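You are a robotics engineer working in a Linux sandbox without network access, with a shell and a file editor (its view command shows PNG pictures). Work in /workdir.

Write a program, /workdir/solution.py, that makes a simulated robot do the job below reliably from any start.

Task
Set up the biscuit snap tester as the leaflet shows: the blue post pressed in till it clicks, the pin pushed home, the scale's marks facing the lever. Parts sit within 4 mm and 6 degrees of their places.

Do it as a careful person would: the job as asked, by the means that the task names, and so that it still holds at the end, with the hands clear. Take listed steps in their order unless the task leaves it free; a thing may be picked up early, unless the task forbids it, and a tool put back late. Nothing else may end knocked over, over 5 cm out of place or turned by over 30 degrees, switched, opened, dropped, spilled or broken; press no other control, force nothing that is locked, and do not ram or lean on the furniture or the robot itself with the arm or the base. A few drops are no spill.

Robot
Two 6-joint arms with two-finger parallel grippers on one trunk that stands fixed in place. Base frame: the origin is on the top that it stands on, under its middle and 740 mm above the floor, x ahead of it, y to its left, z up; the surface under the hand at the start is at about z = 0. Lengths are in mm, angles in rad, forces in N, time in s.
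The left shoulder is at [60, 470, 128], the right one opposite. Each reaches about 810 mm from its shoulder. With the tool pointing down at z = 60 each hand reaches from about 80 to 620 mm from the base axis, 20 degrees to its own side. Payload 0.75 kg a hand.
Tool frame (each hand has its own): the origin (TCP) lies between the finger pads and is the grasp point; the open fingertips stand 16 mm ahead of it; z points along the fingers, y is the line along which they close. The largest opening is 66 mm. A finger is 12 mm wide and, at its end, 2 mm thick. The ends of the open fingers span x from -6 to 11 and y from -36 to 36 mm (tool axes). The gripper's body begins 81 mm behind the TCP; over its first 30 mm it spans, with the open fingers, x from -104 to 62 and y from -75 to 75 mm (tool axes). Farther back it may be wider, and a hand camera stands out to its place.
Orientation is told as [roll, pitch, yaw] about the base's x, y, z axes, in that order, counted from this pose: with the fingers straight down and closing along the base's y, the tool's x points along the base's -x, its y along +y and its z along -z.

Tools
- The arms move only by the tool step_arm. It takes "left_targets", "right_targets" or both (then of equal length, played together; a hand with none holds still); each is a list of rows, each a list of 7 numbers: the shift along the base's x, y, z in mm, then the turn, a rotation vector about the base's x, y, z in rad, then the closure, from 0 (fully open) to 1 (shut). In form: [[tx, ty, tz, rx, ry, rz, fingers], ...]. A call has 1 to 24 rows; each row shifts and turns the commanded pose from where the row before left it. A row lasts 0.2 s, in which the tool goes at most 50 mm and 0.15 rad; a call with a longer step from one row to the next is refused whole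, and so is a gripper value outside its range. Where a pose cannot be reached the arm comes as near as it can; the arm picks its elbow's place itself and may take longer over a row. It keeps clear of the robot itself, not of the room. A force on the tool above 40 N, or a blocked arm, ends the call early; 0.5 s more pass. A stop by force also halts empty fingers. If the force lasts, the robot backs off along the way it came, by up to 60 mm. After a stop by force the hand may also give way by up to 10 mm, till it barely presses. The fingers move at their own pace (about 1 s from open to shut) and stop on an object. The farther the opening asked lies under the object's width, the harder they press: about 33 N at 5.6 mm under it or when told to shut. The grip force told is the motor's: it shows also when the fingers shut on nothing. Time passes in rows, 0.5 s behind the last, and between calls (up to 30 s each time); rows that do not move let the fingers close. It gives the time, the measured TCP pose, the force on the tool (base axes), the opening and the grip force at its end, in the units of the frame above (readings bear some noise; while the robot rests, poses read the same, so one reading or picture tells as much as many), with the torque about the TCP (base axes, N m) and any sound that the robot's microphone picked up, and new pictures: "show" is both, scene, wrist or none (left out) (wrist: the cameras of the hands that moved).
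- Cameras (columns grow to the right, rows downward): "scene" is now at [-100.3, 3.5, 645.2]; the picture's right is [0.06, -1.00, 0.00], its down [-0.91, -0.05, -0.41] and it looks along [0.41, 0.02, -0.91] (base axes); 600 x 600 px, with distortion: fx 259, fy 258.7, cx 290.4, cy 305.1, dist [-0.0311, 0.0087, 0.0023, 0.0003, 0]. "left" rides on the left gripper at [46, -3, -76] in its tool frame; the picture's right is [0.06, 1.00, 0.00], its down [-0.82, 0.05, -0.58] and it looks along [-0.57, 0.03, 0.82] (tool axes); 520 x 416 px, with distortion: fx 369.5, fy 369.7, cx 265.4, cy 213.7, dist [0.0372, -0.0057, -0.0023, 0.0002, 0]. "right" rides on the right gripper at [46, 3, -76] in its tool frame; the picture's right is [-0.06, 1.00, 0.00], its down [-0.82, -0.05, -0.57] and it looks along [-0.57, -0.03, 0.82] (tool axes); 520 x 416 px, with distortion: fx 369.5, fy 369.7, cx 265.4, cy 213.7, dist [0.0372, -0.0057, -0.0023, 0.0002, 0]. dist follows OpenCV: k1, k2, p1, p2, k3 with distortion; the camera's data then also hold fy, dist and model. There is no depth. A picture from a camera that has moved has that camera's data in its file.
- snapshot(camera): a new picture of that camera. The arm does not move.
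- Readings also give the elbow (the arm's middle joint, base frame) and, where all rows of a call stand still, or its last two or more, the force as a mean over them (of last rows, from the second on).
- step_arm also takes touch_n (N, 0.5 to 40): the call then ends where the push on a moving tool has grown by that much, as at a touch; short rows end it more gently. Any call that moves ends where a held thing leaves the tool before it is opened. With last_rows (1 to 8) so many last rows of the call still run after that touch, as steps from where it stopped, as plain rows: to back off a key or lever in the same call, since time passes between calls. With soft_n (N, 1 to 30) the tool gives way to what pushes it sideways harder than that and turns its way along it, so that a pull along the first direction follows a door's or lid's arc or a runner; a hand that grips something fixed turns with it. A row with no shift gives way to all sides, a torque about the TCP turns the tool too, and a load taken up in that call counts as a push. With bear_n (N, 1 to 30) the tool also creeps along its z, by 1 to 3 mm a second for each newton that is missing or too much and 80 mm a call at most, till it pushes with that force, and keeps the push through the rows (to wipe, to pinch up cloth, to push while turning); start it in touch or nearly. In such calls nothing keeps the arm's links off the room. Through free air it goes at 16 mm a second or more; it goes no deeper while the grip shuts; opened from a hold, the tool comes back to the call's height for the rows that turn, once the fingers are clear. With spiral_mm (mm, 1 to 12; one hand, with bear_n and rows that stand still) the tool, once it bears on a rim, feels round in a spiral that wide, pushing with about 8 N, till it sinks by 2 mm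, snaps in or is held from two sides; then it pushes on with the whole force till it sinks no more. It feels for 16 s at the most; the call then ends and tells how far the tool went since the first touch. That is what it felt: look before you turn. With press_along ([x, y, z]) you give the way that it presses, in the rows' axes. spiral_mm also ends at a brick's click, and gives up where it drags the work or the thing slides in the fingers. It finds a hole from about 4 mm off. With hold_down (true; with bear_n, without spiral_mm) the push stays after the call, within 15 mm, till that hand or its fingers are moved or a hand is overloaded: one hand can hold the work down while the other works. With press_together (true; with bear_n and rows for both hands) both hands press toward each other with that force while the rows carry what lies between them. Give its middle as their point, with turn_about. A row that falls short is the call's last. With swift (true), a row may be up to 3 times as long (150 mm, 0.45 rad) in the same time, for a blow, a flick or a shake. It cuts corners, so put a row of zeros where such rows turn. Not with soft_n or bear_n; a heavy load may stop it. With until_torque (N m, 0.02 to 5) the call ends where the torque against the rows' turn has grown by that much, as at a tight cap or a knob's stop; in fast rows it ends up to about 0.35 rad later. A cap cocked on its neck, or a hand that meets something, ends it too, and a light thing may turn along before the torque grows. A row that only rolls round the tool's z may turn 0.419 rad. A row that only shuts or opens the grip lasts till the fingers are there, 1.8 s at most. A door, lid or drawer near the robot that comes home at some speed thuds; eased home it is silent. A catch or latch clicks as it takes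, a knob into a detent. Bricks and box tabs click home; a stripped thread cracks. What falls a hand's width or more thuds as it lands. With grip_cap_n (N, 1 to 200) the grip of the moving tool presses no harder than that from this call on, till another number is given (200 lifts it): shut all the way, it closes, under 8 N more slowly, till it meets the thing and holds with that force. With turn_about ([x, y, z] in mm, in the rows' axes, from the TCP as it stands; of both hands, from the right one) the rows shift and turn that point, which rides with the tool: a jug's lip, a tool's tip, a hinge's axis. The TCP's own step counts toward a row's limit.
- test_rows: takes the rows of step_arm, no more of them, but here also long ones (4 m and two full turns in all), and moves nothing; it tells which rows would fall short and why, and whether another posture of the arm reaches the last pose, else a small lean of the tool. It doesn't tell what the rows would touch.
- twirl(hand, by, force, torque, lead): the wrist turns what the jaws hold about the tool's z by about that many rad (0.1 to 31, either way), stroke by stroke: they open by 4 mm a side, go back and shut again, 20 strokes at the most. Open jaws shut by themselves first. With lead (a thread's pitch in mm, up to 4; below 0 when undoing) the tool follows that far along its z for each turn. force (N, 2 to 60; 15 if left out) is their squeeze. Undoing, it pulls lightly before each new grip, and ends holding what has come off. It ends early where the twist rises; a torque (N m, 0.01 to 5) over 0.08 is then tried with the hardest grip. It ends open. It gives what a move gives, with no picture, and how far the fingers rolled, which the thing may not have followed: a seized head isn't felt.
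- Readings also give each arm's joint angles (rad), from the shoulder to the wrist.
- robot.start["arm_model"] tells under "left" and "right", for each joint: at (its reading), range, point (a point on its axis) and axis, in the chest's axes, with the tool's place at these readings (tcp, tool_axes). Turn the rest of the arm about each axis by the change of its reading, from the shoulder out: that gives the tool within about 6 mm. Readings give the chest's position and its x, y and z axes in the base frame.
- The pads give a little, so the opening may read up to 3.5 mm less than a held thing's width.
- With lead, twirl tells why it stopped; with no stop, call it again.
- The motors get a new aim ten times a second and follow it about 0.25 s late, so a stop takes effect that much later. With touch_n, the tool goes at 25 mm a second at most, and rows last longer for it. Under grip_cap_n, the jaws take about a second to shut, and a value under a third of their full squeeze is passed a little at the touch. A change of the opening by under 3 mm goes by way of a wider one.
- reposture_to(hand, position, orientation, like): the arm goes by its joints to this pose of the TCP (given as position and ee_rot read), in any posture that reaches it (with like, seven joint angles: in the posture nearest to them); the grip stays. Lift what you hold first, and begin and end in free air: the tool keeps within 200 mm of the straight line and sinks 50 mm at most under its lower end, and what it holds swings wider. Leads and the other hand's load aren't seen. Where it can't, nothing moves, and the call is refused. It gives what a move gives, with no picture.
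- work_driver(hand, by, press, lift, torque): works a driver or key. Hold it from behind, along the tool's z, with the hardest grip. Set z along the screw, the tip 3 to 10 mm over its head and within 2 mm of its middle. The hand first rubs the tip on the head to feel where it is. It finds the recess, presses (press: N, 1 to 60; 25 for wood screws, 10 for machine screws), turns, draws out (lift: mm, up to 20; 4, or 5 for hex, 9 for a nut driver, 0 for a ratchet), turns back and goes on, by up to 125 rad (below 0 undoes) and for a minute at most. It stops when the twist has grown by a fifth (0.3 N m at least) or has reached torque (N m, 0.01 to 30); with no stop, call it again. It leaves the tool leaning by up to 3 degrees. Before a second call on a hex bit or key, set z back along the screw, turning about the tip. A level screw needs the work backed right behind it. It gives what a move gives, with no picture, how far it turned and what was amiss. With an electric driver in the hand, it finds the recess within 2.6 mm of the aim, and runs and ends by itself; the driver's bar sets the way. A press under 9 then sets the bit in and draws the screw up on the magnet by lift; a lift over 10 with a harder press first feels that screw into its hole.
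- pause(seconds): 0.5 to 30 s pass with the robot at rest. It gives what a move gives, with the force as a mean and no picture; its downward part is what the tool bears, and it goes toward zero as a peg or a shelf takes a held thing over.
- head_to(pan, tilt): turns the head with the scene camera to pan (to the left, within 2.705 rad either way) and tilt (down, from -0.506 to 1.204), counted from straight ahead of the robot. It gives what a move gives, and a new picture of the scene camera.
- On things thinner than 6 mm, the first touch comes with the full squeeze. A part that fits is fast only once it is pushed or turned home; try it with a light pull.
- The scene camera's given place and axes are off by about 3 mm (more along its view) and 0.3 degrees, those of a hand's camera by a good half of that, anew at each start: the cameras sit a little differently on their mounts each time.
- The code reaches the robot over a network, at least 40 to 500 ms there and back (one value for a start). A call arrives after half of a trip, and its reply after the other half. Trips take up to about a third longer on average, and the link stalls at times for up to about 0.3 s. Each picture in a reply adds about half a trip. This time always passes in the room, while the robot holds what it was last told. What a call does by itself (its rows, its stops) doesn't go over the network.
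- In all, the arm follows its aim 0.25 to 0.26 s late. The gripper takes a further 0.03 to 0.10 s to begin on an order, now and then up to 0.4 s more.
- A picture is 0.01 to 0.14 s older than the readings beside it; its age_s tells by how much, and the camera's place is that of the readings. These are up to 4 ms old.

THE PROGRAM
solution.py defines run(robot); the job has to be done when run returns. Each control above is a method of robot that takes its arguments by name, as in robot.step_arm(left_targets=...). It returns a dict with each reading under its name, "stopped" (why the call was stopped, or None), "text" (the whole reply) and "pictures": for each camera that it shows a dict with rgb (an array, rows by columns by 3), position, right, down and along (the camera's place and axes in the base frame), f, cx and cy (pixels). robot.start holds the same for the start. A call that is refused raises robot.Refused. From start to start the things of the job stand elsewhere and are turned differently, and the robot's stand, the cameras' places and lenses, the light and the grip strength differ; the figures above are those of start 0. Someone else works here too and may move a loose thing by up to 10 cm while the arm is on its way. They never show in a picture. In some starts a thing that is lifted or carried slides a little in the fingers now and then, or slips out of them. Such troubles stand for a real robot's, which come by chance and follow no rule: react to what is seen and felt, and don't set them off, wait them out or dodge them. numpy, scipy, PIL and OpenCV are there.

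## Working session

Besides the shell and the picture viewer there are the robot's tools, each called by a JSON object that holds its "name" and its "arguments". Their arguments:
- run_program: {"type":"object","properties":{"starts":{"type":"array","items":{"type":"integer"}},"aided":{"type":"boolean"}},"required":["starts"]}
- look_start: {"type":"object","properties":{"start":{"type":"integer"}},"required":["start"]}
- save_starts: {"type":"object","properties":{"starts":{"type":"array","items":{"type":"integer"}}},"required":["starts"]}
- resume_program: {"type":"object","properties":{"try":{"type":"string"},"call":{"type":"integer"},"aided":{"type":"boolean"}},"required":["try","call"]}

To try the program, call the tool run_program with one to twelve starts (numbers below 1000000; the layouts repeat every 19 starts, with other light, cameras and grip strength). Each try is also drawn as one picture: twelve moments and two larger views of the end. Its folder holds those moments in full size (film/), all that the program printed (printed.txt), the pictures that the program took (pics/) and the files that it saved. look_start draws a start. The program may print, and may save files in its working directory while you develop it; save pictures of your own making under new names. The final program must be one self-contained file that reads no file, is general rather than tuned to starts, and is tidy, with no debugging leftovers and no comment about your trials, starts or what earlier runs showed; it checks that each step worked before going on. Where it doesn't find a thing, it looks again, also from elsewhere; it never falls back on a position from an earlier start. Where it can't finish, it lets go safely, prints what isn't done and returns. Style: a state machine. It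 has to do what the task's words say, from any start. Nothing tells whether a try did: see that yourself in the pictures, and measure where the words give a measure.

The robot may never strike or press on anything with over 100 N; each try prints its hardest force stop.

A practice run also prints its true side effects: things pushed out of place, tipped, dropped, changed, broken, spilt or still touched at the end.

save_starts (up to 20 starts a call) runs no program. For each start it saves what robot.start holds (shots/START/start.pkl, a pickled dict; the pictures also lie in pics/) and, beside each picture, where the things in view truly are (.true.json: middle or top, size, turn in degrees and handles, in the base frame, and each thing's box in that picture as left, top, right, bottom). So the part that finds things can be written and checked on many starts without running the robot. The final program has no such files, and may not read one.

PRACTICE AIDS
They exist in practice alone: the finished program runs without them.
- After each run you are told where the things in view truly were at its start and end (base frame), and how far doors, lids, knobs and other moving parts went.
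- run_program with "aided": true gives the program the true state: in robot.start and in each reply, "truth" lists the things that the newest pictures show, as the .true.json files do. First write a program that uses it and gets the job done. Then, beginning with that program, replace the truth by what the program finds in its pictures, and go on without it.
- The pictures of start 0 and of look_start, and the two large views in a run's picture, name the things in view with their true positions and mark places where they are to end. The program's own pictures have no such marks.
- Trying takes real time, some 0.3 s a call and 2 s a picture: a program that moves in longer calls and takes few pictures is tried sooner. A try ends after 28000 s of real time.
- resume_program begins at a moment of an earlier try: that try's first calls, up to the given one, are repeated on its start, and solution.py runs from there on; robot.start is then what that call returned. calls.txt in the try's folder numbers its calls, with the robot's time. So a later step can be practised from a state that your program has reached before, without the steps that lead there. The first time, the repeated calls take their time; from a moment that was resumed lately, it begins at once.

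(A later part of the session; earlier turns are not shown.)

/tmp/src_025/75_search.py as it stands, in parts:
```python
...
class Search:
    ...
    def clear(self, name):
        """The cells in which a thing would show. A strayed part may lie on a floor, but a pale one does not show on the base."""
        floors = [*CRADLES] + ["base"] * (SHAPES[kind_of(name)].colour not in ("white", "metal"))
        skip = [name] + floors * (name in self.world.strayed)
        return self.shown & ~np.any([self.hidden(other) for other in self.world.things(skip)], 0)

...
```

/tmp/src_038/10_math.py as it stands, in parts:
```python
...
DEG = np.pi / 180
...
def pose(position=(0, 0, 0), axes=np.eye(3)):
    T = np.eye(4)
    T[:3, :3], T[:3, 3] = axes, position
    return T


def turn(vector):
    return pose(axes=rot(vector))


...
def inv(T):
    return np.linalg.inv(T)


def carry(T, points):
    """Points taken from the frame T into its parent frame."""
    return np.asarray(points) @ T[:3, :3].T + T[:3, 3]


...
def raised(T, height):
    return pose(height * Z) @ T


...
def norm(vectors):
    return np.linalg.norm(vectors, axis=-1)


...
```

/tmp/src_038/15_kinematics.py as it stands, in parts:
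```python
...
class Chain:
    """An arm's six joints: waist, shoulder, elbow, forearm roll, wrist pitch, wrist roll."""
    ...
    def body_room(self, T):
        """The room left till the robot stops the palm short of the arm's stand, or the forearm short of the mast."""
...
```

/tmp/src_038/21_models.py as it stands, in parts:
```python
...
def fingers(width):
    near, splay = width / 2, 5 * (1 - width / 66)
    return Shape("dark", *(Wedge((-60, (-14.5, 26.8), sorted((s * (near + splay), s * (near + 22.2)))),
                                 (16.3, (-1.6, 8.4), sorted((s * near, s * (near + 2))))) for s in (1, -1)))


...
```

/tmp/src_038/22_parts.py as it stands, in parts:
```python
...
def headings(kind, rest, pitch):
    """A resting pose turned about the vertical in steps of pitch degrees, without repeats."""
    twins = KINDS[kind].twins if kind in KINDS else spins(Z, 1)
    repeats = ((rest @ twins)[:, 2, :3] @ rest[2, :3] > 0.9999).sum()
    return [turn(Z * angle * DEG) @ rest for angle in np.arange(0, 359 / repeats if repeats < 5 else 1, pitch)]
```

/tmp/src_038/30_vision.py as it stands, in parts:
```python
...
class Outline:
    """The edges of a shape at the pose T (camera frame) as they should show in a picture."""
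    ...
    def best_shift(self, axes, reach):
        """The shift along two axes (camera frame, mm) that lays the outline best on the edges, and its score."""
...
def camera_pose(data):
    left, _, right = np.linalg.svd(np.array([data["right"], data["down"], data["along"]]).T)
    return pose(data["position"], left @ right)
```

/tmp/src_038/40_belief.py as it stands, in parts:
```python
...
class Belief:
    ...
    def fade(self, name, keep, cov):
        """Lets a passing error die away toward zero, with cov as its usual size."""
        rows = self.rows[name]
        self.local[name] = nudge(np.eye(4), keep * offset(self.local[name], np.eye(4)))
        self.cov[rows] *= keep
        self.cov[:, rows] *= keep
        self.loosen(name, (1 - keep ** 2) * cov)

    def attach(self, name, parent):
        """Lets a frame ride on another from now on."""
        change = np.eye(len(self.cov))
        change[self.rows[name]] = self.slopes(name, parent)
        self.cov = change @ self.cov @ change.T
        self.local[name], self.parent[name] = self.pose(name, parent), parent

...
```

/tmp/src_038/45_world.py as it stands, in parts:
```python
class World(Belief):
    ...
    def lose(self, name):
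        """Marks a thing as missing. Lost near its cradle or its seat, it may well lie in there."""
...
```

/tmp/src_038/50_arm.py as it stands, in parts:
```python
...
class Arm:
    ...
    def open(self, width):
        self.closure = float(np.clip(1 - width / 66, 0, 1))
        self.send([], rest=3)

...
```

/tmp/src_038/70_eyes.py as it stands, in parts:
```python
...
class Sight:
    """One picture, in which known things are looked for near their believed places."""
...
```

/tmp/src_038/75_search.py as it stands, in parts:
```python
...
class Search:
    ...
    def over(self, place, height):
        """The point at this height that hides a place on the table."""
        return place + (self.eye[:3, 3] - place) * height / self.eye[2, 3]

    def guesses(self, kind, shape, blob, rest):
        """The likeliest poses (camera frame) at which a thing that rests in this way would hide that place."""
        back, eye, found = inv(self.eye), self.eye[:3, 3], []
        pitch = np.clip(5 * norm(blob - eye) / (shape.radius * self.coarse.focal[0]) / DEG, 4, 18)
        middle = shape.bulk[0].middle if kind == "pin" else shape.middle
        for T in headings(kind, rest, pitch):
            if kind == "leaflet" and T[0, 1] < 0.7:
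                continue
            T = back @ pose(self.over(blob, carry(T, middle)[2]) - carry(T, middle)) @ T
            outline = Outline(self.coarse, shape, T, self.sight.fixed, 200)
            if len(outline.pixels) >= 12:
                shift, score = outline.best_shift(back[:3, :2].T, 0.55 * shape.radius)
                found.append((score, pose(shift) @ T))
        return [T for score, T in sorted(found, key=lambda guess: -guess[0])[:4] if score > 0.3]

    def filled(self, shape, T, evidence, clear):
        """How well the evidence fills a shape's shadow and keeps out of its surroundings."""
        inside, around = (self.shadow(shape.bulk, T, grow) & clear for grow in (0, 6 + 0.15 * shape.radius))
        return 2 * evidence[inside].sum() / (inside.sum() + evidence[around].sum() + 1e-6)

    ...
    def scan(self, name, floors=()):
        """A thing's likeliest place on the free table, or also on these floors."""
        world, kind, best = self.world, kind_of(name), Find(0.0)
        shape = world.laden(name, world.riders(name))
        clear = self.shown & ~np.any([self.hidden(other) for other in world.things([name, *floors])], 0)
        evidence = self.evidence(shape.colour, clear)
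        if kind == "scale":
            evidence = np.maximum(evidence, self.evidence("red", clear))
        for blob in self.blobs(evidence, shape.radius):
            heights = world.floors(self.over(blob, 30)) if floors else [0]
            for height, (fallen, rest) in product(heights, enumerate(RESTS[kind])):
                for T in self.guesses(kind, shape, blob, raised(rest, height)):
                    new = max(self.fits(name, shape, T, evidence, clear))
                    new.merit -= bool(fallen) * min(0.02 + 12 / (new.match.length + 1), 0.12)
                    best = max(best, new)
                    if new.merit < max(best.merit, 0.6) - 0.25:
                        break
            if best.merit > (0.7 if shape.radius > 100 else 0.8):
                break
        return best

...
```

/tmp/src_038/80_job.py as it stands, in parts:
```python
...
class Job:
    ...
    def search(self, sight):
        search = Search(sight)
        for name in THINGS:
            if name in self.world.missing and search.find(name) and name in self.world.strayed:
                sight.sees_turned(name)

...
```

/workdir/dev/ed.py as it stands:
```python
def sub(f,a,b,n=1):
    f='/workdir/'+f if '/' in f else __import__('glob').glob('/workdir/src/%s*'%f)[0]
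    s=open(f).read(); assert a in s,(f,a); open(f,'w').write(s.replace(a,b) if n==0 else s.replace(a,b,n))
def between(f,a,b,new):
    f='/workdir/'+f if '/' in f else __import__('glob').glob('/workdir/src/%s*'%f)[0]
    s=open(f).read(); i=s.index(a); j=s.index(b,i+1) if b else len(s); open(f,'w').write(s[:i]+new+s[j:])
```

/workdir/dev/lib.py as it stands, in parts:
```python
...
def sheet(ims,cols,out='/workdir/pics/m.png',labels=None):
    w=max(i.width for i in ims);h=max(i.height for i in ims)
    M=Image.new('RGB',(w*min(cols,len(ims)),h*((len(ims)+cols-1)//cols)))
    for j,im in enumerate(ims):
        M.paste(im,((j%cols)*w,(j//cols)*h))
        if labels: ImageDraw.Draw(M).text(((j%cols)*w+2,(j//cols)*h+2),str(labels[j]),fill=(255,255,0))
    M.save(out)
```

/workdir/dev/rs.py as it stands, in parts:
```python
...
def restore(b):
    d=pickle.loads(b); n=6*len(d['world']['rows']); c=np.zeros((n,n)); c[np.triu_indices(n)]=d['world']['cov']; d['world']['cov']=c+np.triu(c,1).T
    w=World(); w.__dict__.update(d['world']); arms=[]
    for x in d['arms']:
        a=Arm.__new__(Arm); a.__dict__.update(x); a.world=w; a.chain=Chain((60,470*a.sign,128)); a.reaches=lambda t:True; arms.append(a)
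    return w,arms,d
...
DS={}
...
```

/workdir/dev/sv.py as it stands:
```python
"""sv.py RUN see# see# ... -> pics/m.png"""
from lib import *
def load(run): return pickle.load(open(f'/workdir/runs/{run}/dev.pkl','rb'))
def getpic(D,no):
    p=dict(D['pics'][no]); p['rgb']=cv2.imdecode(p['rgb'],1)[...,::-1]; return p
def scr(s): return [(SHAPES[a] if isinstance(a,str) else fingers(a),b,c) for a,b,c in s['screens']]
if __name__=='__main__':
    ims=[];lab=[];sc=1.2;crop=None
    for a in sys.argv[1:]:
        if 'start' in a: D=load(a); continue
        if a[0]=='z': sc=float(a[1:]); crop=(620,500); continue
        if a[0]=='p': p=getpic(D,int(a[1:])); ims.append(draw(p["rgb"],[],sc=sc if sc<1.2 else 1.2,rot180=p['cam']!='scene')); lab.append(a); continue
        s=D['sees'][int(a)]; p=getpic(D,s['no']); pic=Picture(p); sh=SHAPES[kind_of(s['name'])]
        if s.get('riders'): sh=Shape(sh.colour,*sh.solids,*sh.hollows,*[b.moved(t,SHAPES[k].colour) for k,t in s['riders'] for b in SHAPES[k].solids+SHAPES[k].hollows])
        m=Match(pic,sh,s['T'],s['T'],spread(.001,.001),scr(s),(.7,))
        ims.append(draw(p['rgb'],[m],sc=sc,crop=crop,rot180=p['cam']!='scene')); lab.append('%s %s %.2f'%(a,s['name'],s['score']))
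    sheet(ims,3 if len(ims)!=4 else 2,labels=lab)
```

View /workdir/pics/m.png

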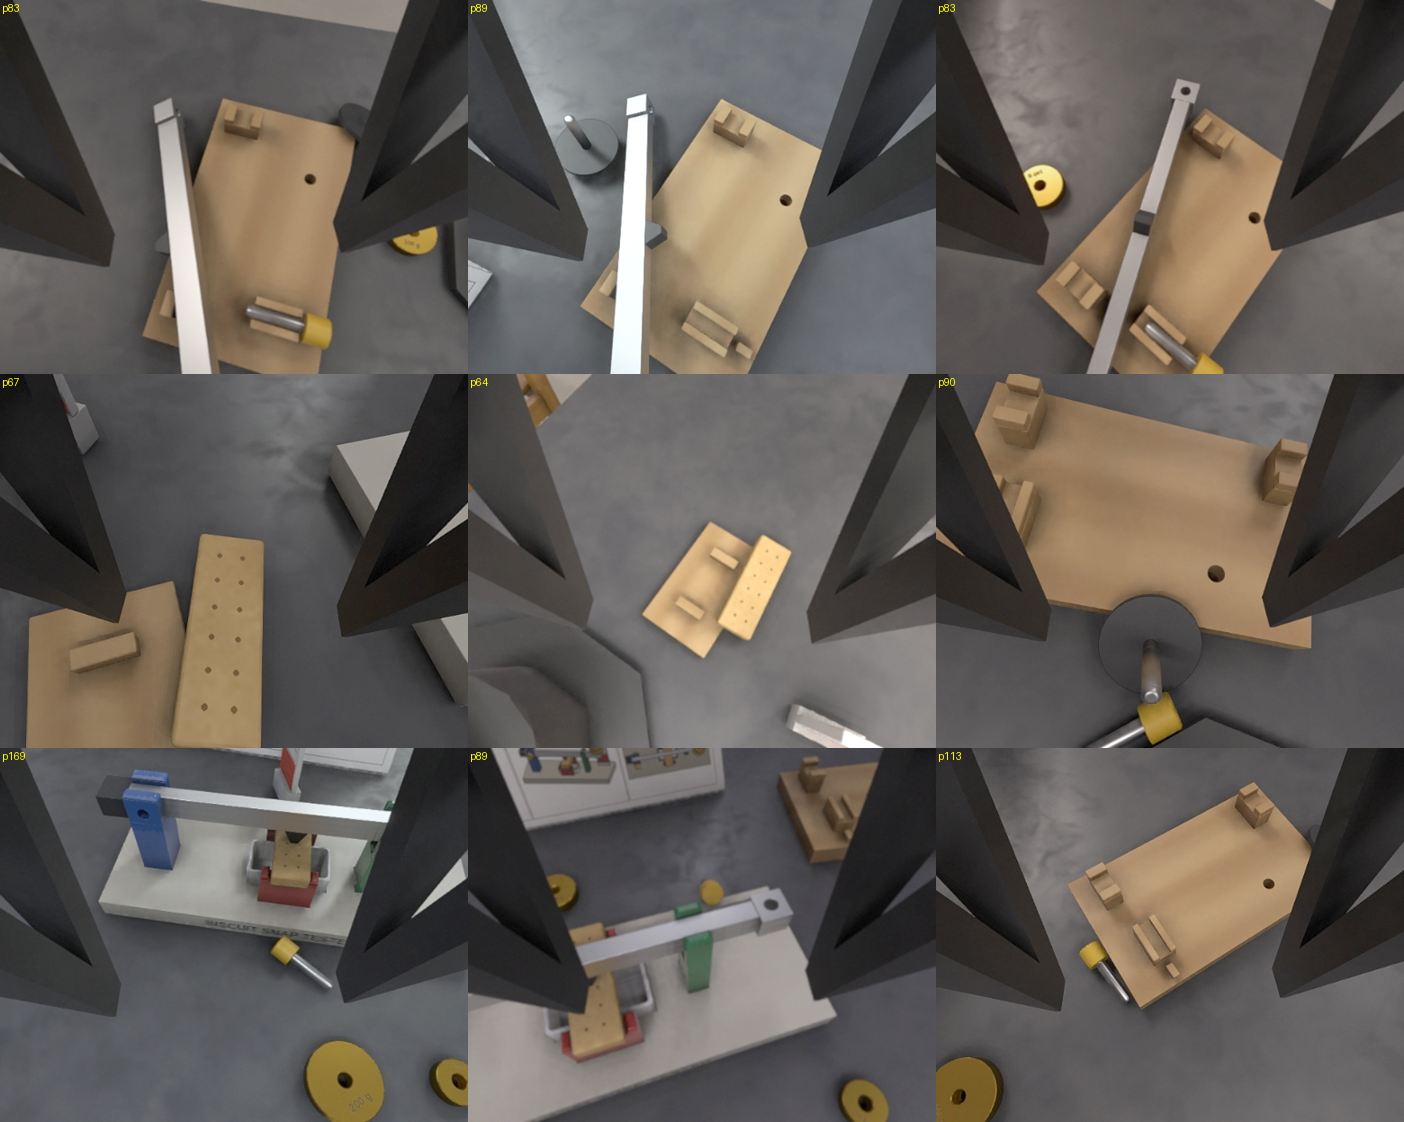

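```bash
cd /workdir && sed -n '/^class Outline/,$p' src/30_vision.py; dev/ad 038_start146 scale 12; echo; dev/lp 038_start146 820 900 | grep -vE "CHOOSE|SEEK|open | l0 |test_rows None \{'every" | cut -c1-140 | tail -42
```

```text
class Outline:
    """The edges of a shape at the pose T (camera frame) as they should show in a picture."""

    def __init__(self, picture, shape, T, screens=(), most=500):
        self.picture, self.T = picture, T
        rows = shape.outline(inv(T)[:3, 3])
        points = carry(T, rows[0])
        pixels = picture.project(points)
        along = picture.project(points + 0.1 * rows[1] @ T[:3, :3].T) - pixels
        length = norm(along) * 10 * shape.PITCH
        keep = np.flatnonzero(picture.within(pixels) & (points[:, 2] > 20) & (length > 0.1))
        for screen, place, grow in screens:
            back = inv(place)
            keep = keep[~screen.hides(back[:3, 3], carry(back, points[keep]), grow)]
        self.share = len(keep) / max(len(points), 1)
        length = np.minimum(length[keep], 5)
        self.length = length.sum()
        step = max(self.length / most, 1.0)
        keep = keep[np.flatnonzero(np.diff(np.r_[0, np.cumsum(length) // step]))]
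        self.weight = self.length / max(len(keep), 1)
        self.local, self.tangent, out, self.colours, self.contour = (column[keep] for column in rows)
        self.pixels, self.normal = pixels[keep], unit(along[keep, ::-1] * [1, -1])
        outward = picture.project(points[keep] + 0.1 * out @ T[:3, :3].T) - self.pixels
        self.normal *= np.where((outward * self.normal).sum(1) < 0, -1, 1)[:, None]

    def slopes(self, T):
        """How far each edge point lies along its normal at the pose T, and how that changes with T."""
        points = carry(T, self.local)
        moved = ((self.picture.project(points) - self.pixels) * self.normal).sum(1)
        n = self.normal * self.picture.focal / points[:, 2:]
        n = np.c_[n, -(n * points[:, :2]).sum(1) / points[:, 2]]
        return moved, np.c_[n, np.cross(points - T[:3, 3], n)]

    def tint(self, pixels, pale):
        """How well the picture has each edge's own colour at these pixels (one row for each edge point)."""
        fit = np.ones(pixels.shape[:2], np.float32)
        for name in set(self.colours):
            rows = self.colours == name
            fit[rows] = sample(self.picture.colour(name, pale), pixels[rows])
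        return fit

    def crossings(self, reach):
        """The picture's edges along each normal: their distances, their credit, and the own colour beyond them."""
        steps = np.arange(-reach - 3, reach + 3.1, 0.5)
        line = self.pixels[:, None] + steps[:, None] * self.normal[:, None]
        side = (self.normal[:, ::-1] * [1, -1])[:, None] * min(self.weight / 2.5, 1.5)
        rgb = sum(sample(self.picture.rgb, line + k * side) for k in (-1, 0, 1)) / 3
        slope = rgb[:, 6:-4] - rgb[:, 4:-6]
        sharp = contrast(slope, np.zeros(3))
        before, here, after = sharp[:, :-2], sharp[:, 1:-1], sharp[:, 2:]
        peak = (here > before) & (here >= after)
        where = steps[6:-6] + 0.25 * peak * (after - before) / np.maximum(2 * here - before - after, 1e-9)
        strength = contrast(slope, rgb[:, 5:-5])[:, 1:-1]
        inner, outer = self.tint(line[:, 2:-10], True), self.tint(line[:, 11:-1], False)
        vivid = (np.isin(self.colours, ("red", "green", "blue", "brass")) & self.contour)[:, None]
        credit = strength ** 2 / (strength ** 2 + 0.022 ** 2) * (0.15 + 0.85 * inner)
        return where, credit * peak, vivid * outer

    def best_shift(self, axes, reach):
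        """The shift along two axes (camera frame, mm) that lays the outline best on the edges, and its score."""
        picture, rows = self.picture, slice(None, None, max(len(self.pixels) // 100, 1))
        points, normal, colours = carry(self.T, self.local[rows]), self.normal[rows], self.colours[rows]
        pitch = 2 * points[:, 2].mean() / picture.focal[0]
        count = int(np.clip(reach / pitch, 3, 30))
        shifts = np.array(list(product(range(-count, count + 1), repeat=2))) @ axes * pitch
        at = picture.project((points[:, None] + shifts).astype(np.float32))
        layer = np.round(np.arctan2(normal[:, 1], normal[:, 0]) * picture.BINS / np.pi).astype(int) % picture.BINS
        u, v = np.clip(at + 0.5, 0, picture.size - 1).astype(int).transpose(2, 0, 1)
        tint = np.ones(u.shape, np.float32)
        for name in set(colours):
            same = colours == name
            tint[same] = sample(picture.colour(name, True), at[same] - 1.5 * normal[same, None])
        score = np.where(picture.within(at, 0), picture.edges()[layer[:, None], v, u] * (0.2 + 0.8 * tint), 0.3)
        score = np.average(score, 0, np.where(self.contour[rows], 1, 0.5)) - 0.04 * (norm(shifts) / count / pitch) ** 2
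        return shifts[score.argmax()], score.max()


class Match:
    """A shape laid onto a picture's edges, starting at T and held to a prior pose by its covariance."""

    SWELL = 0.3  # pixels by which blur may widen or narrow a whole contour

    def __init__(self, picture, shape, T, prior, cov, screens, widths=(3.0, 1.6, 0.9, 0.7)):
        self.T, self.score, self.length, self.share, self.surprise = T, 0.0, 0.0, 0.0, 0.0
        stiffness = np.linalg.inv(cov)
        for width in widths:
            outline = Outline(picture, shape, T, screens)
            if len(outline.pixels) < 12:
                return
            where, plain, beyond = outline.crossings(np.ceil(2.5 * width))
            credit = plain * (1 - 0.5 * beyond)
            trust = np.where(outline.contour, 1, 0.4) * outline.weight / 4
            for _ in range(4):
                moved, J = outline.slopes(T)
                gap = where - moved[:, None]
                near = credit * np.exp(-0.5 * (gap / width) ** 2)
                vote = (near * credit) ** 2
                miss = (vote * gap).sum(1) / (vote.sum(1) + 1e-12)
                weight = trust * near.max(1) / (near.max(1) + 0.15) / max(width, 0.8) ** 2
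                swell = weight * outline.contour
                shared = J.T @ swell / (swell.sum() + 1 / self.SWELL ** 2)
                self.information = J.T @ (J * weight[:, None]) - np.outer(shared, J.T @ swell)
                self.pull = J.T @ (weight * miss) - shared * (swell @ miss)
                step = np.linalg.solve(self.information + stiffness, self.pull - stiffness @ offset(T, prior))
                self.T, T = T, nudge(T, step)
        self.outline = outline
        hits = (plain * (1 - 0.25 * beyond) * np.exp(-0.5 * (gap / 1.1) ** 2)).max(1)
        self.score, self.length, self.share = np.average(hits, weights=trust), outline.length, outline.share
        self.surprise = offset(self.T, prior) @ stiffness @ offset(self.T, prior)

    @property
    def merit(self):
        return self.score - 0.003 * self.surprise

    @property
    def support(self):
        return self.score * self.length


def match(picture, shape, prior, cov, screens=()):
    """The best match of a shape near a prior pose (camera frame), searched as widely as cov asks."""
    best = Match(picture, shape, prior, prior, cov, screens)
    outline = Outline(picture, shape, prior, screens)
    if len(outline.pixels) < 12:
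        return best
    draws = np.random.default_rng(0).standard_normal((24, 6)) @ np.linalg.cholesky(cov).T
    moves = np.array([picture.project(carry(nudge(prior, d), outline.local)) - outline.pixels for d in draws])
    sway = np.sqrt((moves.mean(1) ** 2).sum(1).mean())
    warp = np.sqrt(((moves - moves.mean(1, keepdims=True)) ** 2).sum(2).mean())
    if sway + warp < 2.5:
        return best
    seeds = []
    for draw in [np.zeros(6)] + list(draws[:int(np.clip(4 * (warp - 1), 0, 24))]):
        T = nudge(prior, draw)
        middle, wanted = carry(T, outline.local.mean(0)), carry(prior, outline.local.mean(0))
        T[:3, 3] += wanted * middle[2] / wanted[2] - middle
        trial = Outline(picture, shape, T, screens, 200)
        if len(trial.pixels) >= 12:
            shift, score = trial.best_shift(np.array([X, Y]), 2.5 * sway * middle[2] / picture.focal[0])
            seeds.append((score, pose(shift) @ T))
    seeds.sort(key=lambda seed: -seed[0])
    others = [Match(picture, shape, T, prior, cov, screens, (4.0, 2.5, 1.5, 0.9, 0.7)) for _, T in seeds[:4]]
    return max([best] + others, key=lambda found: found.merit)


def camera_pose(data):
    left, _, right = np.linalg.svd(np.array([data["right"], data["down"], data["along"]]).T)
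    return pose(data["position"], left @ right)


771 DROP scale row 0 of 14 at [439 -10.9 112.1] low 62
778 search p187 scale False .33 up 1.00
778 SURVEY scale right
781 search p188 scale False .53 up 1.00
782 search p189 scale False .52 up 1.00
783 search p190 scale False .52 up 1.00
785 search p191 scale False .40 up 1.00
787 search p192 scale False .50 up 1.00
789 search p193 scale False .33 up 1.00
793 search p194 scale False .41 up 1.00
797 search p195 scale False .30 up 1.00
801 search p196 scale False .21 up 1.00

821 search p202 scale False .24 up 1.00
823 search p203 scale False .06 up 1.00
827 search p204 scale False .00 up 1.00
831 search p205 scale False .04 up 1.00
831 GIVEUP scale
834 plan carrier right w 8 lean -16 cost 6.9 [199.7 -458.4 36.6] spot [70 -245 0]
834 APPROACH carrier right
836 #488 p206 carrier .84 s1 l644 [-.4 0 -.2 .3 .4 .7]
836 #490 p206 holder .84 s1 l812 [0 -.1 .6 -.2 0 -.1]
837 plan carrier right w 8 lean -16 cost 6.9 [199.4 -458.4 36.5] spot [70 -245 0]
837 GRASP carrier right
838 trim 0 c 1.0 [1.5 .1 -3.3 .1 0 .1] -> [1.5 .1 -3.3 .1 0 .1]
840 #491 p207 carrier .89 s1 l470 [.1 .4 .2 -.2 -.1 -.1]
842 trim 2 c 1.0 [2.2 .1 -2 .2 0 .3] -> [-.1 -.3 -.7 .3 -.6 -.3]
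843 shut 6.6 21.6
844 CARRY carrier right
845 DROP carrier row 6 of 16 at [196.3 -343.8 109.5] low 59
847 RECOVER carrier right
852 search p208 carrier False .50 up .97
852 SURVEY carrier right
855 search p209 carrier False .49 up .97
856 search p210 carrier False .58 up .97
857 search p211 carrier False .56 up .97
859 search p212 carrier False .31 up .97
861 search p213 carrier False .35 up .97
863 search p214 carrier False .30 up .97
865 search p215 carrier False .42 up .97
867 search p216 carrier False .39 up .97
869 search p217 carrier False .41 up .97
871 search p218 carrier False .29 up .97
873 search p219 carrier False .41 up .97
876 search p220 carrier False .27 up .97
880 search p221 carrier False .28 up .97
882 search p222 carrier False .32 up .97
884 search p223 carrier False .45 up .97
887 search p224 carrier False .19 up .97
889 search p225 carrier False .45 up .97
891 search p226 carrier False .38 up .97
891 FINISH carrier left
```

```bash
cd /workdir/dev && export OMP_NUM_THREADS=1 OPENBLAS_NUM_THREADS=1 && python3 sv.py z0.9 038_start146 p187 p208 038_start138 p85; cd ..; for d in runs/038_*; do echo -n "${d: -3}: "; grep -E "DROP|FINISH" $d/log.txt | awk '{printf "%s@%s ", substr($4,1,3), $1} END{print ""}'; done; grep -c "force" runs/038*/log.txt | grep -v ":0"
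```

```text
138: cup@22 sup@74 sup@173 gui@251 piv@297 bis@376 lev@419 lev@473 
139: cup@24 sup@72 sup@126 gui@172 piv@220 bis@266 lev@318 pin@418 sca@482 car@557 lar@606 med@678 sma@733 sma@771 
140: cup@19 sup@61 sup@106 gui@152 piv@217 bis@298 lev@330 pin@406 sca@453 car@549 lar@610 med@663 sma@713 sma@773 
141: cup@34 sup@82 sup@132 gui@176 piv@241 bis@289 lev@337 pin@415 sca@497 car@572 
142: cup@22 sup@68 sup@164 gui@212 piv@310 bis@387 lev@436 pin@518 sca@629 car@681 lar@765 med@827 sma@887 sma@933 
143: cup@22 sup@75 sup@144 gui@236 piv@342 bis@388 lev@435 lev@468 
144: cup@22 sup@78 sup@128 gui@179 piv@234 bis@305 lev@335 pin@405 sca@473 car@515 lar@561 med@607 sma@654 sma@682 
145: cup@33 sup@79 sup@130 gui@181 piv@228 bis@301 lev@340 pin@438 sca@473 car@520 lar@591 med@634 sma@677 sma@707 
146: cup@123 sup@218 sup@316 gui@394 piv@489 bis@556 lev@601 pin@691 sca@771 car@845 car@891 
147: cup@25 sup@73 sup@141 gui@191 piv@262 bis@356 lev@397 lev@414 
148: cup@25 sup@70 sup@122 gui@173 piv@269 bis@316 lev@363 pin@442 sca@533 car@600 lar@650 med@696 sma@735 sma@767 
149: cup@65 sup@138 sup@183 gui@271 piv@369 bis@437 lev@483 pin@542 sca@589 car@660 lar@729 med@780 sma@822 sma@852 
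```

View /workdir/pics/m.png

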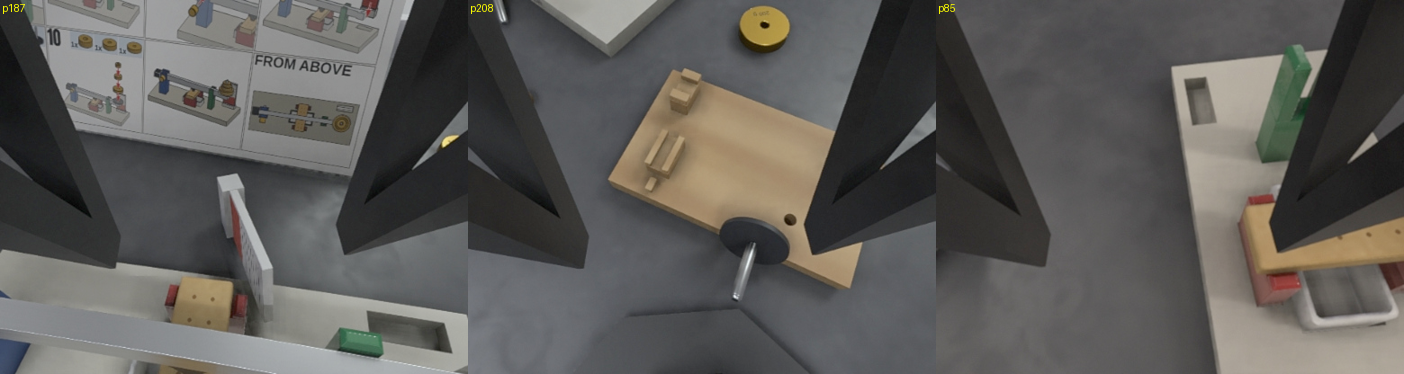

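```bash
cd /workdir && dev/lp 038_start146 0 123 | grep -vE "CHOOSE|SEEK|open | l0 |test_rows None \{'every" | cut -c1-125 | awk 'NR<=75'; echo ======; dev/lp 038_start149 7 65 | grep -vE "CHOOSE|SEEK|open | l0 |test_rows None \{'every" | cut -c1-125 | head -40
```

```text
0 SURVEY cup left
5 search p3 base True .91 [312.5 -27.3 0] up 1.00
5 search p3 leaflet True .76 [610.1 79.5 0] up 1.00
5 search p3 holder True .62 [253.5 -363.9 0] up 1.00
5 search p3 rest True .88 [394.4 351.2 0] up 1.00
5 search p3 cup True .89 [18.2 295.7 0] up 1.00
5 search p3 scale False .52 up 1.00
5 search p3 pivot True .82 [217 248.7 0] up 1.00
5 search p3 guide True .92 [288 186.4 0] up 1.00
5 search p3 support 1 True .82 [381.1 231.9 0] up 1.00
5 search p3 support 2 True .77 [437.7 251.9 0] up 1.00
5 search p3 large True .84 [151.1 -87.2 0] up 1.00
5 search p3 medium False .46 up 1.00
5 search p3 small True .82 [166.4 -160.3 0] up 1.00
5 search p3 carrier False .47 up 1.00
6 search p4 scale False .52 up 1.00
6 search p4 medium False .35 up 1.00
6 search p4 carrier False .49 up 1.00
7 search p5 scale False .51 up 1.00
7 search p5 medium False .00 up 1.00
7 search p5 carrier False .54 up 1.00
7 CALIBRATE cup right
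11 #1 p7 base .80 s1 l1997 [-.8 0 1.7 .5 .4 .1]
11 cal [-1.1 0 -.1 3.5 1.2 -2.7] [1.4 -.4 1.7]
13 search p8 scale False .54 up 1.00
13 search p8 medium False .00 up 1.00
13 search p8 carrier False .40 up 1.00
15 search p9 scale False .00 up 1.00
15 search p9 medium False .00 up 1.00
15 search p9 carrier False .34 up 1.00
17 search p10 scale False .30 up 1.00
17 search p10 medium False .00 up 1.00
17 search p10 carrier False .42 up 1.00
19 search p11 scale False .00 up 1.00
19 search p11 medium True .89 [546.9 -220.1 0] up 1.00
19 search p11 carrier False .42 up 1.00
21 CALIBRATE cup left
25 #4 p13 base .85 s0 l1940 [.2 .3 -1 .1 .3 .1]
25 cal [.3 -.1 .1 .1 1.6 4.4] [.3 1.2 .4]
27 search p14 scale False .00 up 1.00
27 search p14 carrier False .39 up 1.00
31 search p15 scale False .00 up 1.00
31 search p15 carrier False .28 up 1.00
35 search p16 scale False .00 up 1.00
35 search p16 carrier False .29 up 1.00
39 search p17 scale False .00 up 1.00
39 search p17 carrier False .38 up 1.00
43 search p18 scale False .00 up 1.00
43 search p18 carrier False .40 up 1.00
47 search p19 scale False .02 up 1.00
47 search p19 carrier True .77 [210.8 -452.5 1.9] up .88
51 search p20 scale False .24 up 1.00
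55 search p21 scale False .00 up 1.00
59 search p22 scale False .11 up 1.00
63 search p23 scale False .00 up 1.00
67 search p24 scale False .30 up 1.00
68 plan cup left w 38 lean 12 cost 1.6 [4.2 294.4 35.7] spot None
68 APPROACH cup left
71 #6 p25 cup .20 s36 l1043 [16.7 -17.2 8.7 -.3 -.2 -.7]
73 search p26 cup True .87 [53.1 243.5 0] up 1.00
73 #8 p26 cup .96 s0 l482 [.1 -.1 -.1 -.3 -.2 0]
73 #9 p26 cup .95 s1 l284 [-.1 0 0 -.2 .4 0]
73 search p26 scale False .07 up 1.00
73 SURVEY cup left
76 search p27 scale False .52 up 1.00
77 search p28 scale False .51 up 1.00
78 search p29 scale False .51 up 1.00
80 search p30 scale False .00 up 1.00
82 search p31 scale False .14 up 1.00
84 search p32 scale False .00 up 1.00
86 search p33 scale False .00 up 1.00
88 search p34 scale False .10 up 1.00
90 search p35 scale False .00 up 1.00
92 search p36 scale False .00 up 1.00
94 search p37 scale False .14 up 1.00
======
7 search p5 carrier False .64 up 1.00
7 CALIBRATE cup right
11 #1 p7 base .83 s1 l2028 [1.7 0 -1.2 .3 -.6 .1]
11 cal [0 .1 -.3 -.1 -.5 -2.7] [1.2 1.6 .4]
13 search p8 carrier False .37 up 1.00
15 search p9 carrier False .50 up 1.00
17 search p10 carrier False .33 up 1.00
19 search p11 carrier False .48 up 1.00
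21 CALIBRATE cup left
25 #4 p13 base .66 s1 l1820 [4.4 1.3 1.9 .4 -.3 -.1]
27 cal [.3 .1 .1 .9 1.3 2.5] [3.4 .9 1]
29 search p15 carrier False .35 up 1.00
33 search p16 carrier False .38 up 1.00
37 search p17 carrier False .41 up 1.00
41 search p18 carrier False .21 up 1.00
45 search p19 carrier False .45 up 1.00
49 search p20 carrier True .77 [336.7 -428.1 1.9] up .88
52 plan cup left w 38 lean 5 cost 1.3 [50 277.1 35.5] spot None
52 APPROACH cup left
55 #7 p21 cup .92 s1 l1223 [-2 5.6 1.3 -.1 0 .1]
56 plan cup left w 38 lean 5 cost 1.2 [48.1 276.2 35.6] spot None
56 GRASP cup left
58 trim 1 c 1.0 [-.3 -1.1 -5.9 .1 -.2 -.1] -> [.5 -.8 -.2 .1 -.2 -.1]
60 #8 p22 cup .90 s0 l1302 [.1 .3 .3 0 0 0]
62 trim 2 c 1.0 [-.9 -.3 -4.9 .1 -.2 0] -> [-.4 -.3 .2 -.1 -.7 .3]
63 shut 36.8 29.7
64 CARRY cup left
65 DROP cup row 4 of 47 at [47.6 263.5 79.6] low 29
```

```bash
cd /workdir/dev && export OMP_NUM_THREADS=1 OPENBLAS_NUM_THREADS=1 && python3 sv.py z0.9 038_start146 p3 p8 p10 p24 038_start149 p5 p20; cd ..; grep "scale True" runs/038_start146/log.txt | cut -c1-100; cat dev/se.py; for d in runs/02[01]_* runs/03[678]_*; do awk -v d=${d: -3} '/APPROACH/{exit} /search/{k=$5; if($5=="support")k=k $6; last[k]=$1; ok[k]=($0~/True/)} END{s=""; for(k in last) if(last[k]>7||!ok[k]) s=s" "k"@"last[k] (ok[k]?"":"!"); if(s!="") printf "%s:%s; ", d, s}' $d/log.txt; done
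```

```text
 323  1051    search p103 scale True 0.75 [436.9 -12.3  -0. ] up 1.00 4.0s
"""se.py RUNGLOB: scene search on survey pictures vs truth"""
from sv import *
import json
from multiprocessing import Pool
ORDER=['base','leaflet','holder','rest','cup','scale','pivot','guide','support 1','support 2','large','medium','small','carrier']
_b=Search.best
def _best(s,n): r=_b(s,n); s.merit=r.merit; return r
Search.best=_best
def truth(S):
    th={}
    for f in glob.glob(f'/workdir/shots/{S%19}/pics/*.true.json'):
        for t in json.load(open(f))['things']:
            if t['name'] in TN: th[tuple(t['centre'])]=t
    return th
def one(run):
    D=load(run); no=[k for k,p in enumerate(D['pics']) if p['cam']=='scene'][1]; p=getpic(D,no); S=int(run.split('start')[1])
    th=truth(S); th.update({tuple(t['centre']):t for t in p['truth'] or [] if t['name'] in TN})
    w=World()
    for s in(1,-1): w.put('stand %d'%s,None,pose((60,470*s,0)),spread(0,0))
    w.put('scene',None,camera_pose(p),spread(3,.3)); si=Sight(w,'scene',p); t0=time.process_time(); out=[]; ms=[]
    se=Search(si)
    for n in ORDER:
        t=time.process_time(); ok=se.find(n)
        if not ok: out.append(n+' NONE%d'%(se.merit*100)); continue
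        for part,pl in CRADLES.get(n,{}).items(): w.put(part,n,pose(pl),spread(1,1))
        T=w.pose(n); c=[(norm((tpose(t)[1][:2,3] if t['tilt']==0 else np.array(t['centre'][:2]))-(T[:2,3] if t['tilt']==0 else carry(T,SHAPES[kind_of(n)].middle)[:2])),k,t) for k,t in enumerate(th.values()) if TN[t['name']]==kind_of(n)]
        s=n[:3]+'%d'%(se.merit*100)
        if c:
            d,_,t=min(c); per=360 if n in('base','holder','leaflet') else 180
            dy=(np.arctan2(T[1,0],T[0,0])/DEG-t['yaw']+per/2)%per-per/2 if n not in('large','medium','small','carrier') else 0; dt=np.arccos(T[2,2].clip(-1,1))/DEG-t['tilt']
            if d>15 or abs(dy)>6 or abs(dt)>6: s+='(%.0fmm %.0f %.0f)'%(d,dy,dt)
        out.append(s); ms.append(Outline(si.picture,SHAPES[kind_of(n)],w.pose(n,'scene')))
    draw(p['rgb'],ms,sc=2,rot180=False).crop((0,240,1200,1000)).save(f'/tmp/se{S}.png')
    return '%d %.0fs '%(S,time.process_time()-t0)+' '.join(out)
if __name__=='__main__':
    cv2.setNumThreads(1)
    for l in Pool(2).imap(one,[os.path.basename(d) for a in sys.argv[1:] for d in sorted(glob.glob(f'/workdir/runs/{a}'))]): print(l,flush=True)
t38: carrier@39; t48: carrier@22; t54: carrier@51; t73: carrier@51; 119: carrier@50; 127: carrier@47; 130: carrier@51; 141: small@17; 146: scale@67! carrier@47 medium@19; 149: carrier@49; 
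```

View /workdir/pics/m.png

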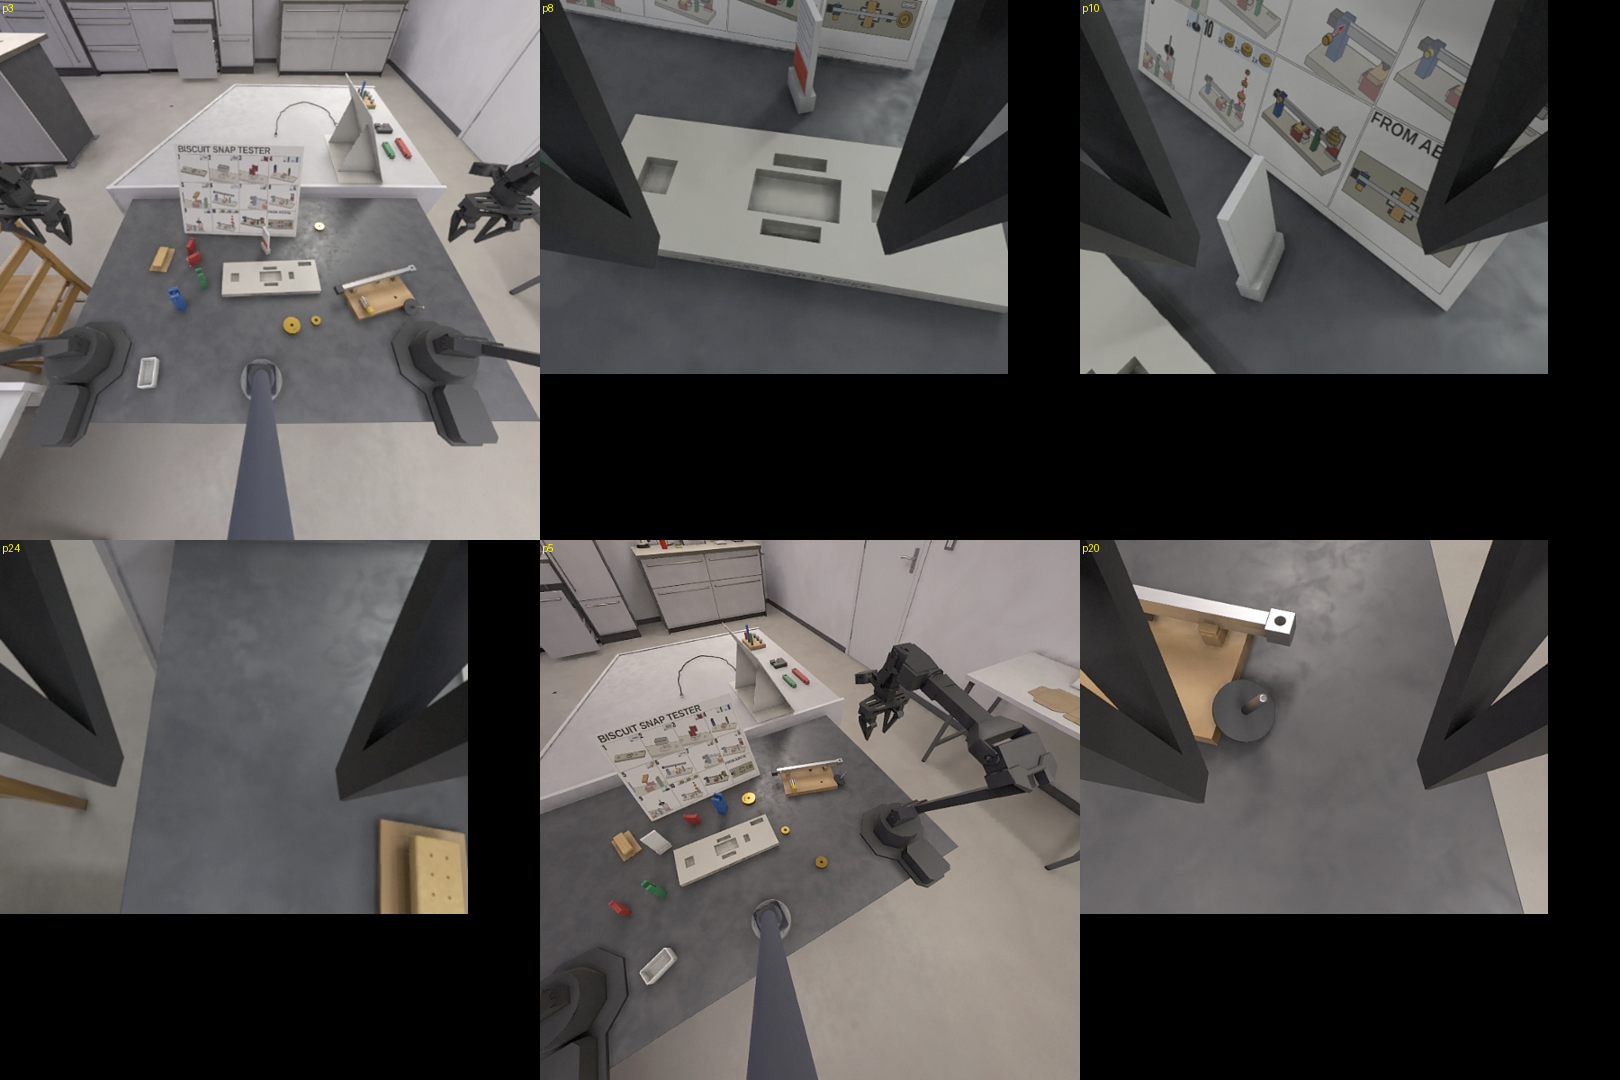

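```bash
cd /workdir && export OMP_NUM_THREADS=1 OPENBLAS_NUM_THREADS=1 && cat > dev/q.py <<'E'
"""q.py [plan] [show] RUN:pNo:name ... : re-run any logged search"""
from rs import *
import rs
def setup(c):
    run,no,name,call=c[:4]
    if run not in DS: DS.clear(); DS[run]=load(run),pickle.load(open(f'/workdir/runs/{run}/states.pkl','rb'))
    D,S=DS[run]; p=getpic(D,no)
    n,s,b=[x for x in S if x[0]<call][-1]; w,arms,d=restore(b); arm=arms[d['arm']]
    if arm.load: w.attach(arm.load,None); arm.load=None
    if name not in w.missing: w.lose(name)
    if p['cam']=='scene': w.drive['head']=camera_pose(p); si=Sight(w,'scene',p)
    else:
        arm=arms[p['cam']=='right']; mv=[m for m in D['moves'] if m['n']<=call and m['side']==arm.side][-1]
        w.fade(arm.side,np.exp(-0.01-1.5*norm(mv['q']-arm.q)),arm.FLEX); arm.q=mv['q']; arm.width=66
        for node,axis,angle in zip(arm.nodes,Chain.AXES,arm.q): w.drive[node]=turn(axis*angle)
        si=Sight(w,arm.camera,p,[(fingers(66),w.pose(arm.side,arm.camera),1.0)])
    for a in arms: a.reaches=(lambda a:lambda t:a.chain.body_room(t)>0)(a)
    return w,arms,si,p
rs.setup=setup
def pick(args):
    C=[]
    for a in args:
        if ':' not in a: continue
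        r,nos,name=a.split(':'); run=os.path.basename(sorted(glob.glob('/workdir/runs/'+(r if '_' in r else '*_start'+r)))[-1])
        for l in open(f'/workdir/runs/{run}/log.txt'):
            m=rs._re.search(r'^ *(\d+) .*search p(\d+) (.*?) (True|False) (\S+)',l)
            if m and m[2] in nos.split(',') and m[3].startswith(name): C.append((run,int(m[2]),m[3],int(m[1]),0,0,m[5]))
    return C
if __name__=='__main__':
    cv2.setNumThreads(1); ims=[];lab=[]
    for t,im in Pool(2).imap(one,pick(sys.argv[1:])): print(t,flush=True); ims.append(im); lab.append(t[:40])
    if 'show' in sys.argv: sheet(ims,4,labels=lab)
E
cat > /tmp/e20.py <<'E'
import sys; sys.path.insert(0,'/workdir/dev')
from ed import *
between('75','    def guesses(','    def filled(','''    def cast(self, points):
        """The places on the table that some points hide."""
        eye = self.eye[:3, 3]
        return eye + (points - eye) / np.maximum(1 - points[:, 2:] / eye[2], 0.08)

    def centred(self, shape, T, blob, clear):
        """A pose shifted till what shows of a shape over the clear cells has its middle at the blob."""
        for _ in range(3):
            places = self.cast(carry(T, shape.point[::7]))
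            cells = np.clip((places - self.TABLE[0, 0])[:, :2] / self.CELL, 0, np.array(clear.shape) - 1).astype(int)
            shown = clear[cells[:, 0], cells[:, 1]]
            if 0 < shown.mean() < 0.8:
                T = pose((blob - places[shown].mean(0)) * (0.8, 0.8, 0)) @ T
        return T

    def guesses(self, kind, shape, blob, rest, clear):
        """The likeliest poses (camera frame) at which a thing that rests in this way would hide that place."""
        back, eye, found = inv(self.eye), self.eye[:3, 3], []
        pitch = np.clip(5 * norm(blob - eye) / (shape.radius * self.coarse.focal[0]) / DEG, 4, 18)
        middle = shape.bulk[0].middle if kind == "pin" else shape.middle
        for T in headings(kind, rest, pitch):
            if kind == "leaflet" and T[0, 1] < 0.7:
                continue
            T = pose(self.over(blob, carry(T, middle)[2]) - carry(T, middle)) @ T
            T = back @ (self.centred(shape, T, blob, clear) if kind in ("scale", "guide", "pivot") else T)
            outline = Outline(self.coarse, shape, T, self.sight.fixed, 200)
            if len(outline.pixels) >= 12:
                shift, score = outline.best_shift(back[:3, :2].T, 0.55 * shape.radius)
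                found.append((score, pose(shift) @ T))
        return [T for score, T in sorted(found, key=lambda guess: -guess[0])[:4] if score > 0.3]

''')
sub('75','raised(rest, height)):','raised(rest, height), clear):')
E
cat dev/ed.py; python3 /tmp/e20.py; grep -n "def filled" -A2 src/75_search.py | head; cd dev; python3 q.py show 146:8,10,27,28:scale
```

```text
def sub(f,a,b,n=1):
    f='/workdir/'+f if '/' in f else __import__('glob').glob('/workdir/src/%s*'%f)[0]
    s=open(f).read(); assert a in s,(f,a); open(f,'w').write(s.replace(a,b) if n==0 else s.replace(a,b,n))
def between(f,a,b,new):
    f='/workdir/'+f if '/' in f else __import__('glob').glob('/workdir/src/%s*'%f)[0]
    s=open(f).read(); i=s.index(a); j=s.index(b,i+1) if b else len(s); open(f,'w').write(s[:i]+new+s[j:])
111:    def filled(self, shape, T, evidence, clear):
112-        """How well the evidence fills a shape's shadow and keeps out of its surroundings."""
113-        inside, around = (self.shadow(shape.bulk, T, grow) & clear for grow in (0, 6 + 0.15 * shape.radius))
146 p8 scale False 0.55 (was 0.54) 2.7s
146 p10 scale False 0.25 (was 0.30) 2.3s
146 p27 scale True 0.66 (was 0.52) 3.9s sh1.00 z0 up[ 0. -0.  1.] low -0.0
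146 p28 scale True 0.71 (was 0.51) 3.4s sh1.00 z0 up[-0.  0.  1.] low -0.0
```

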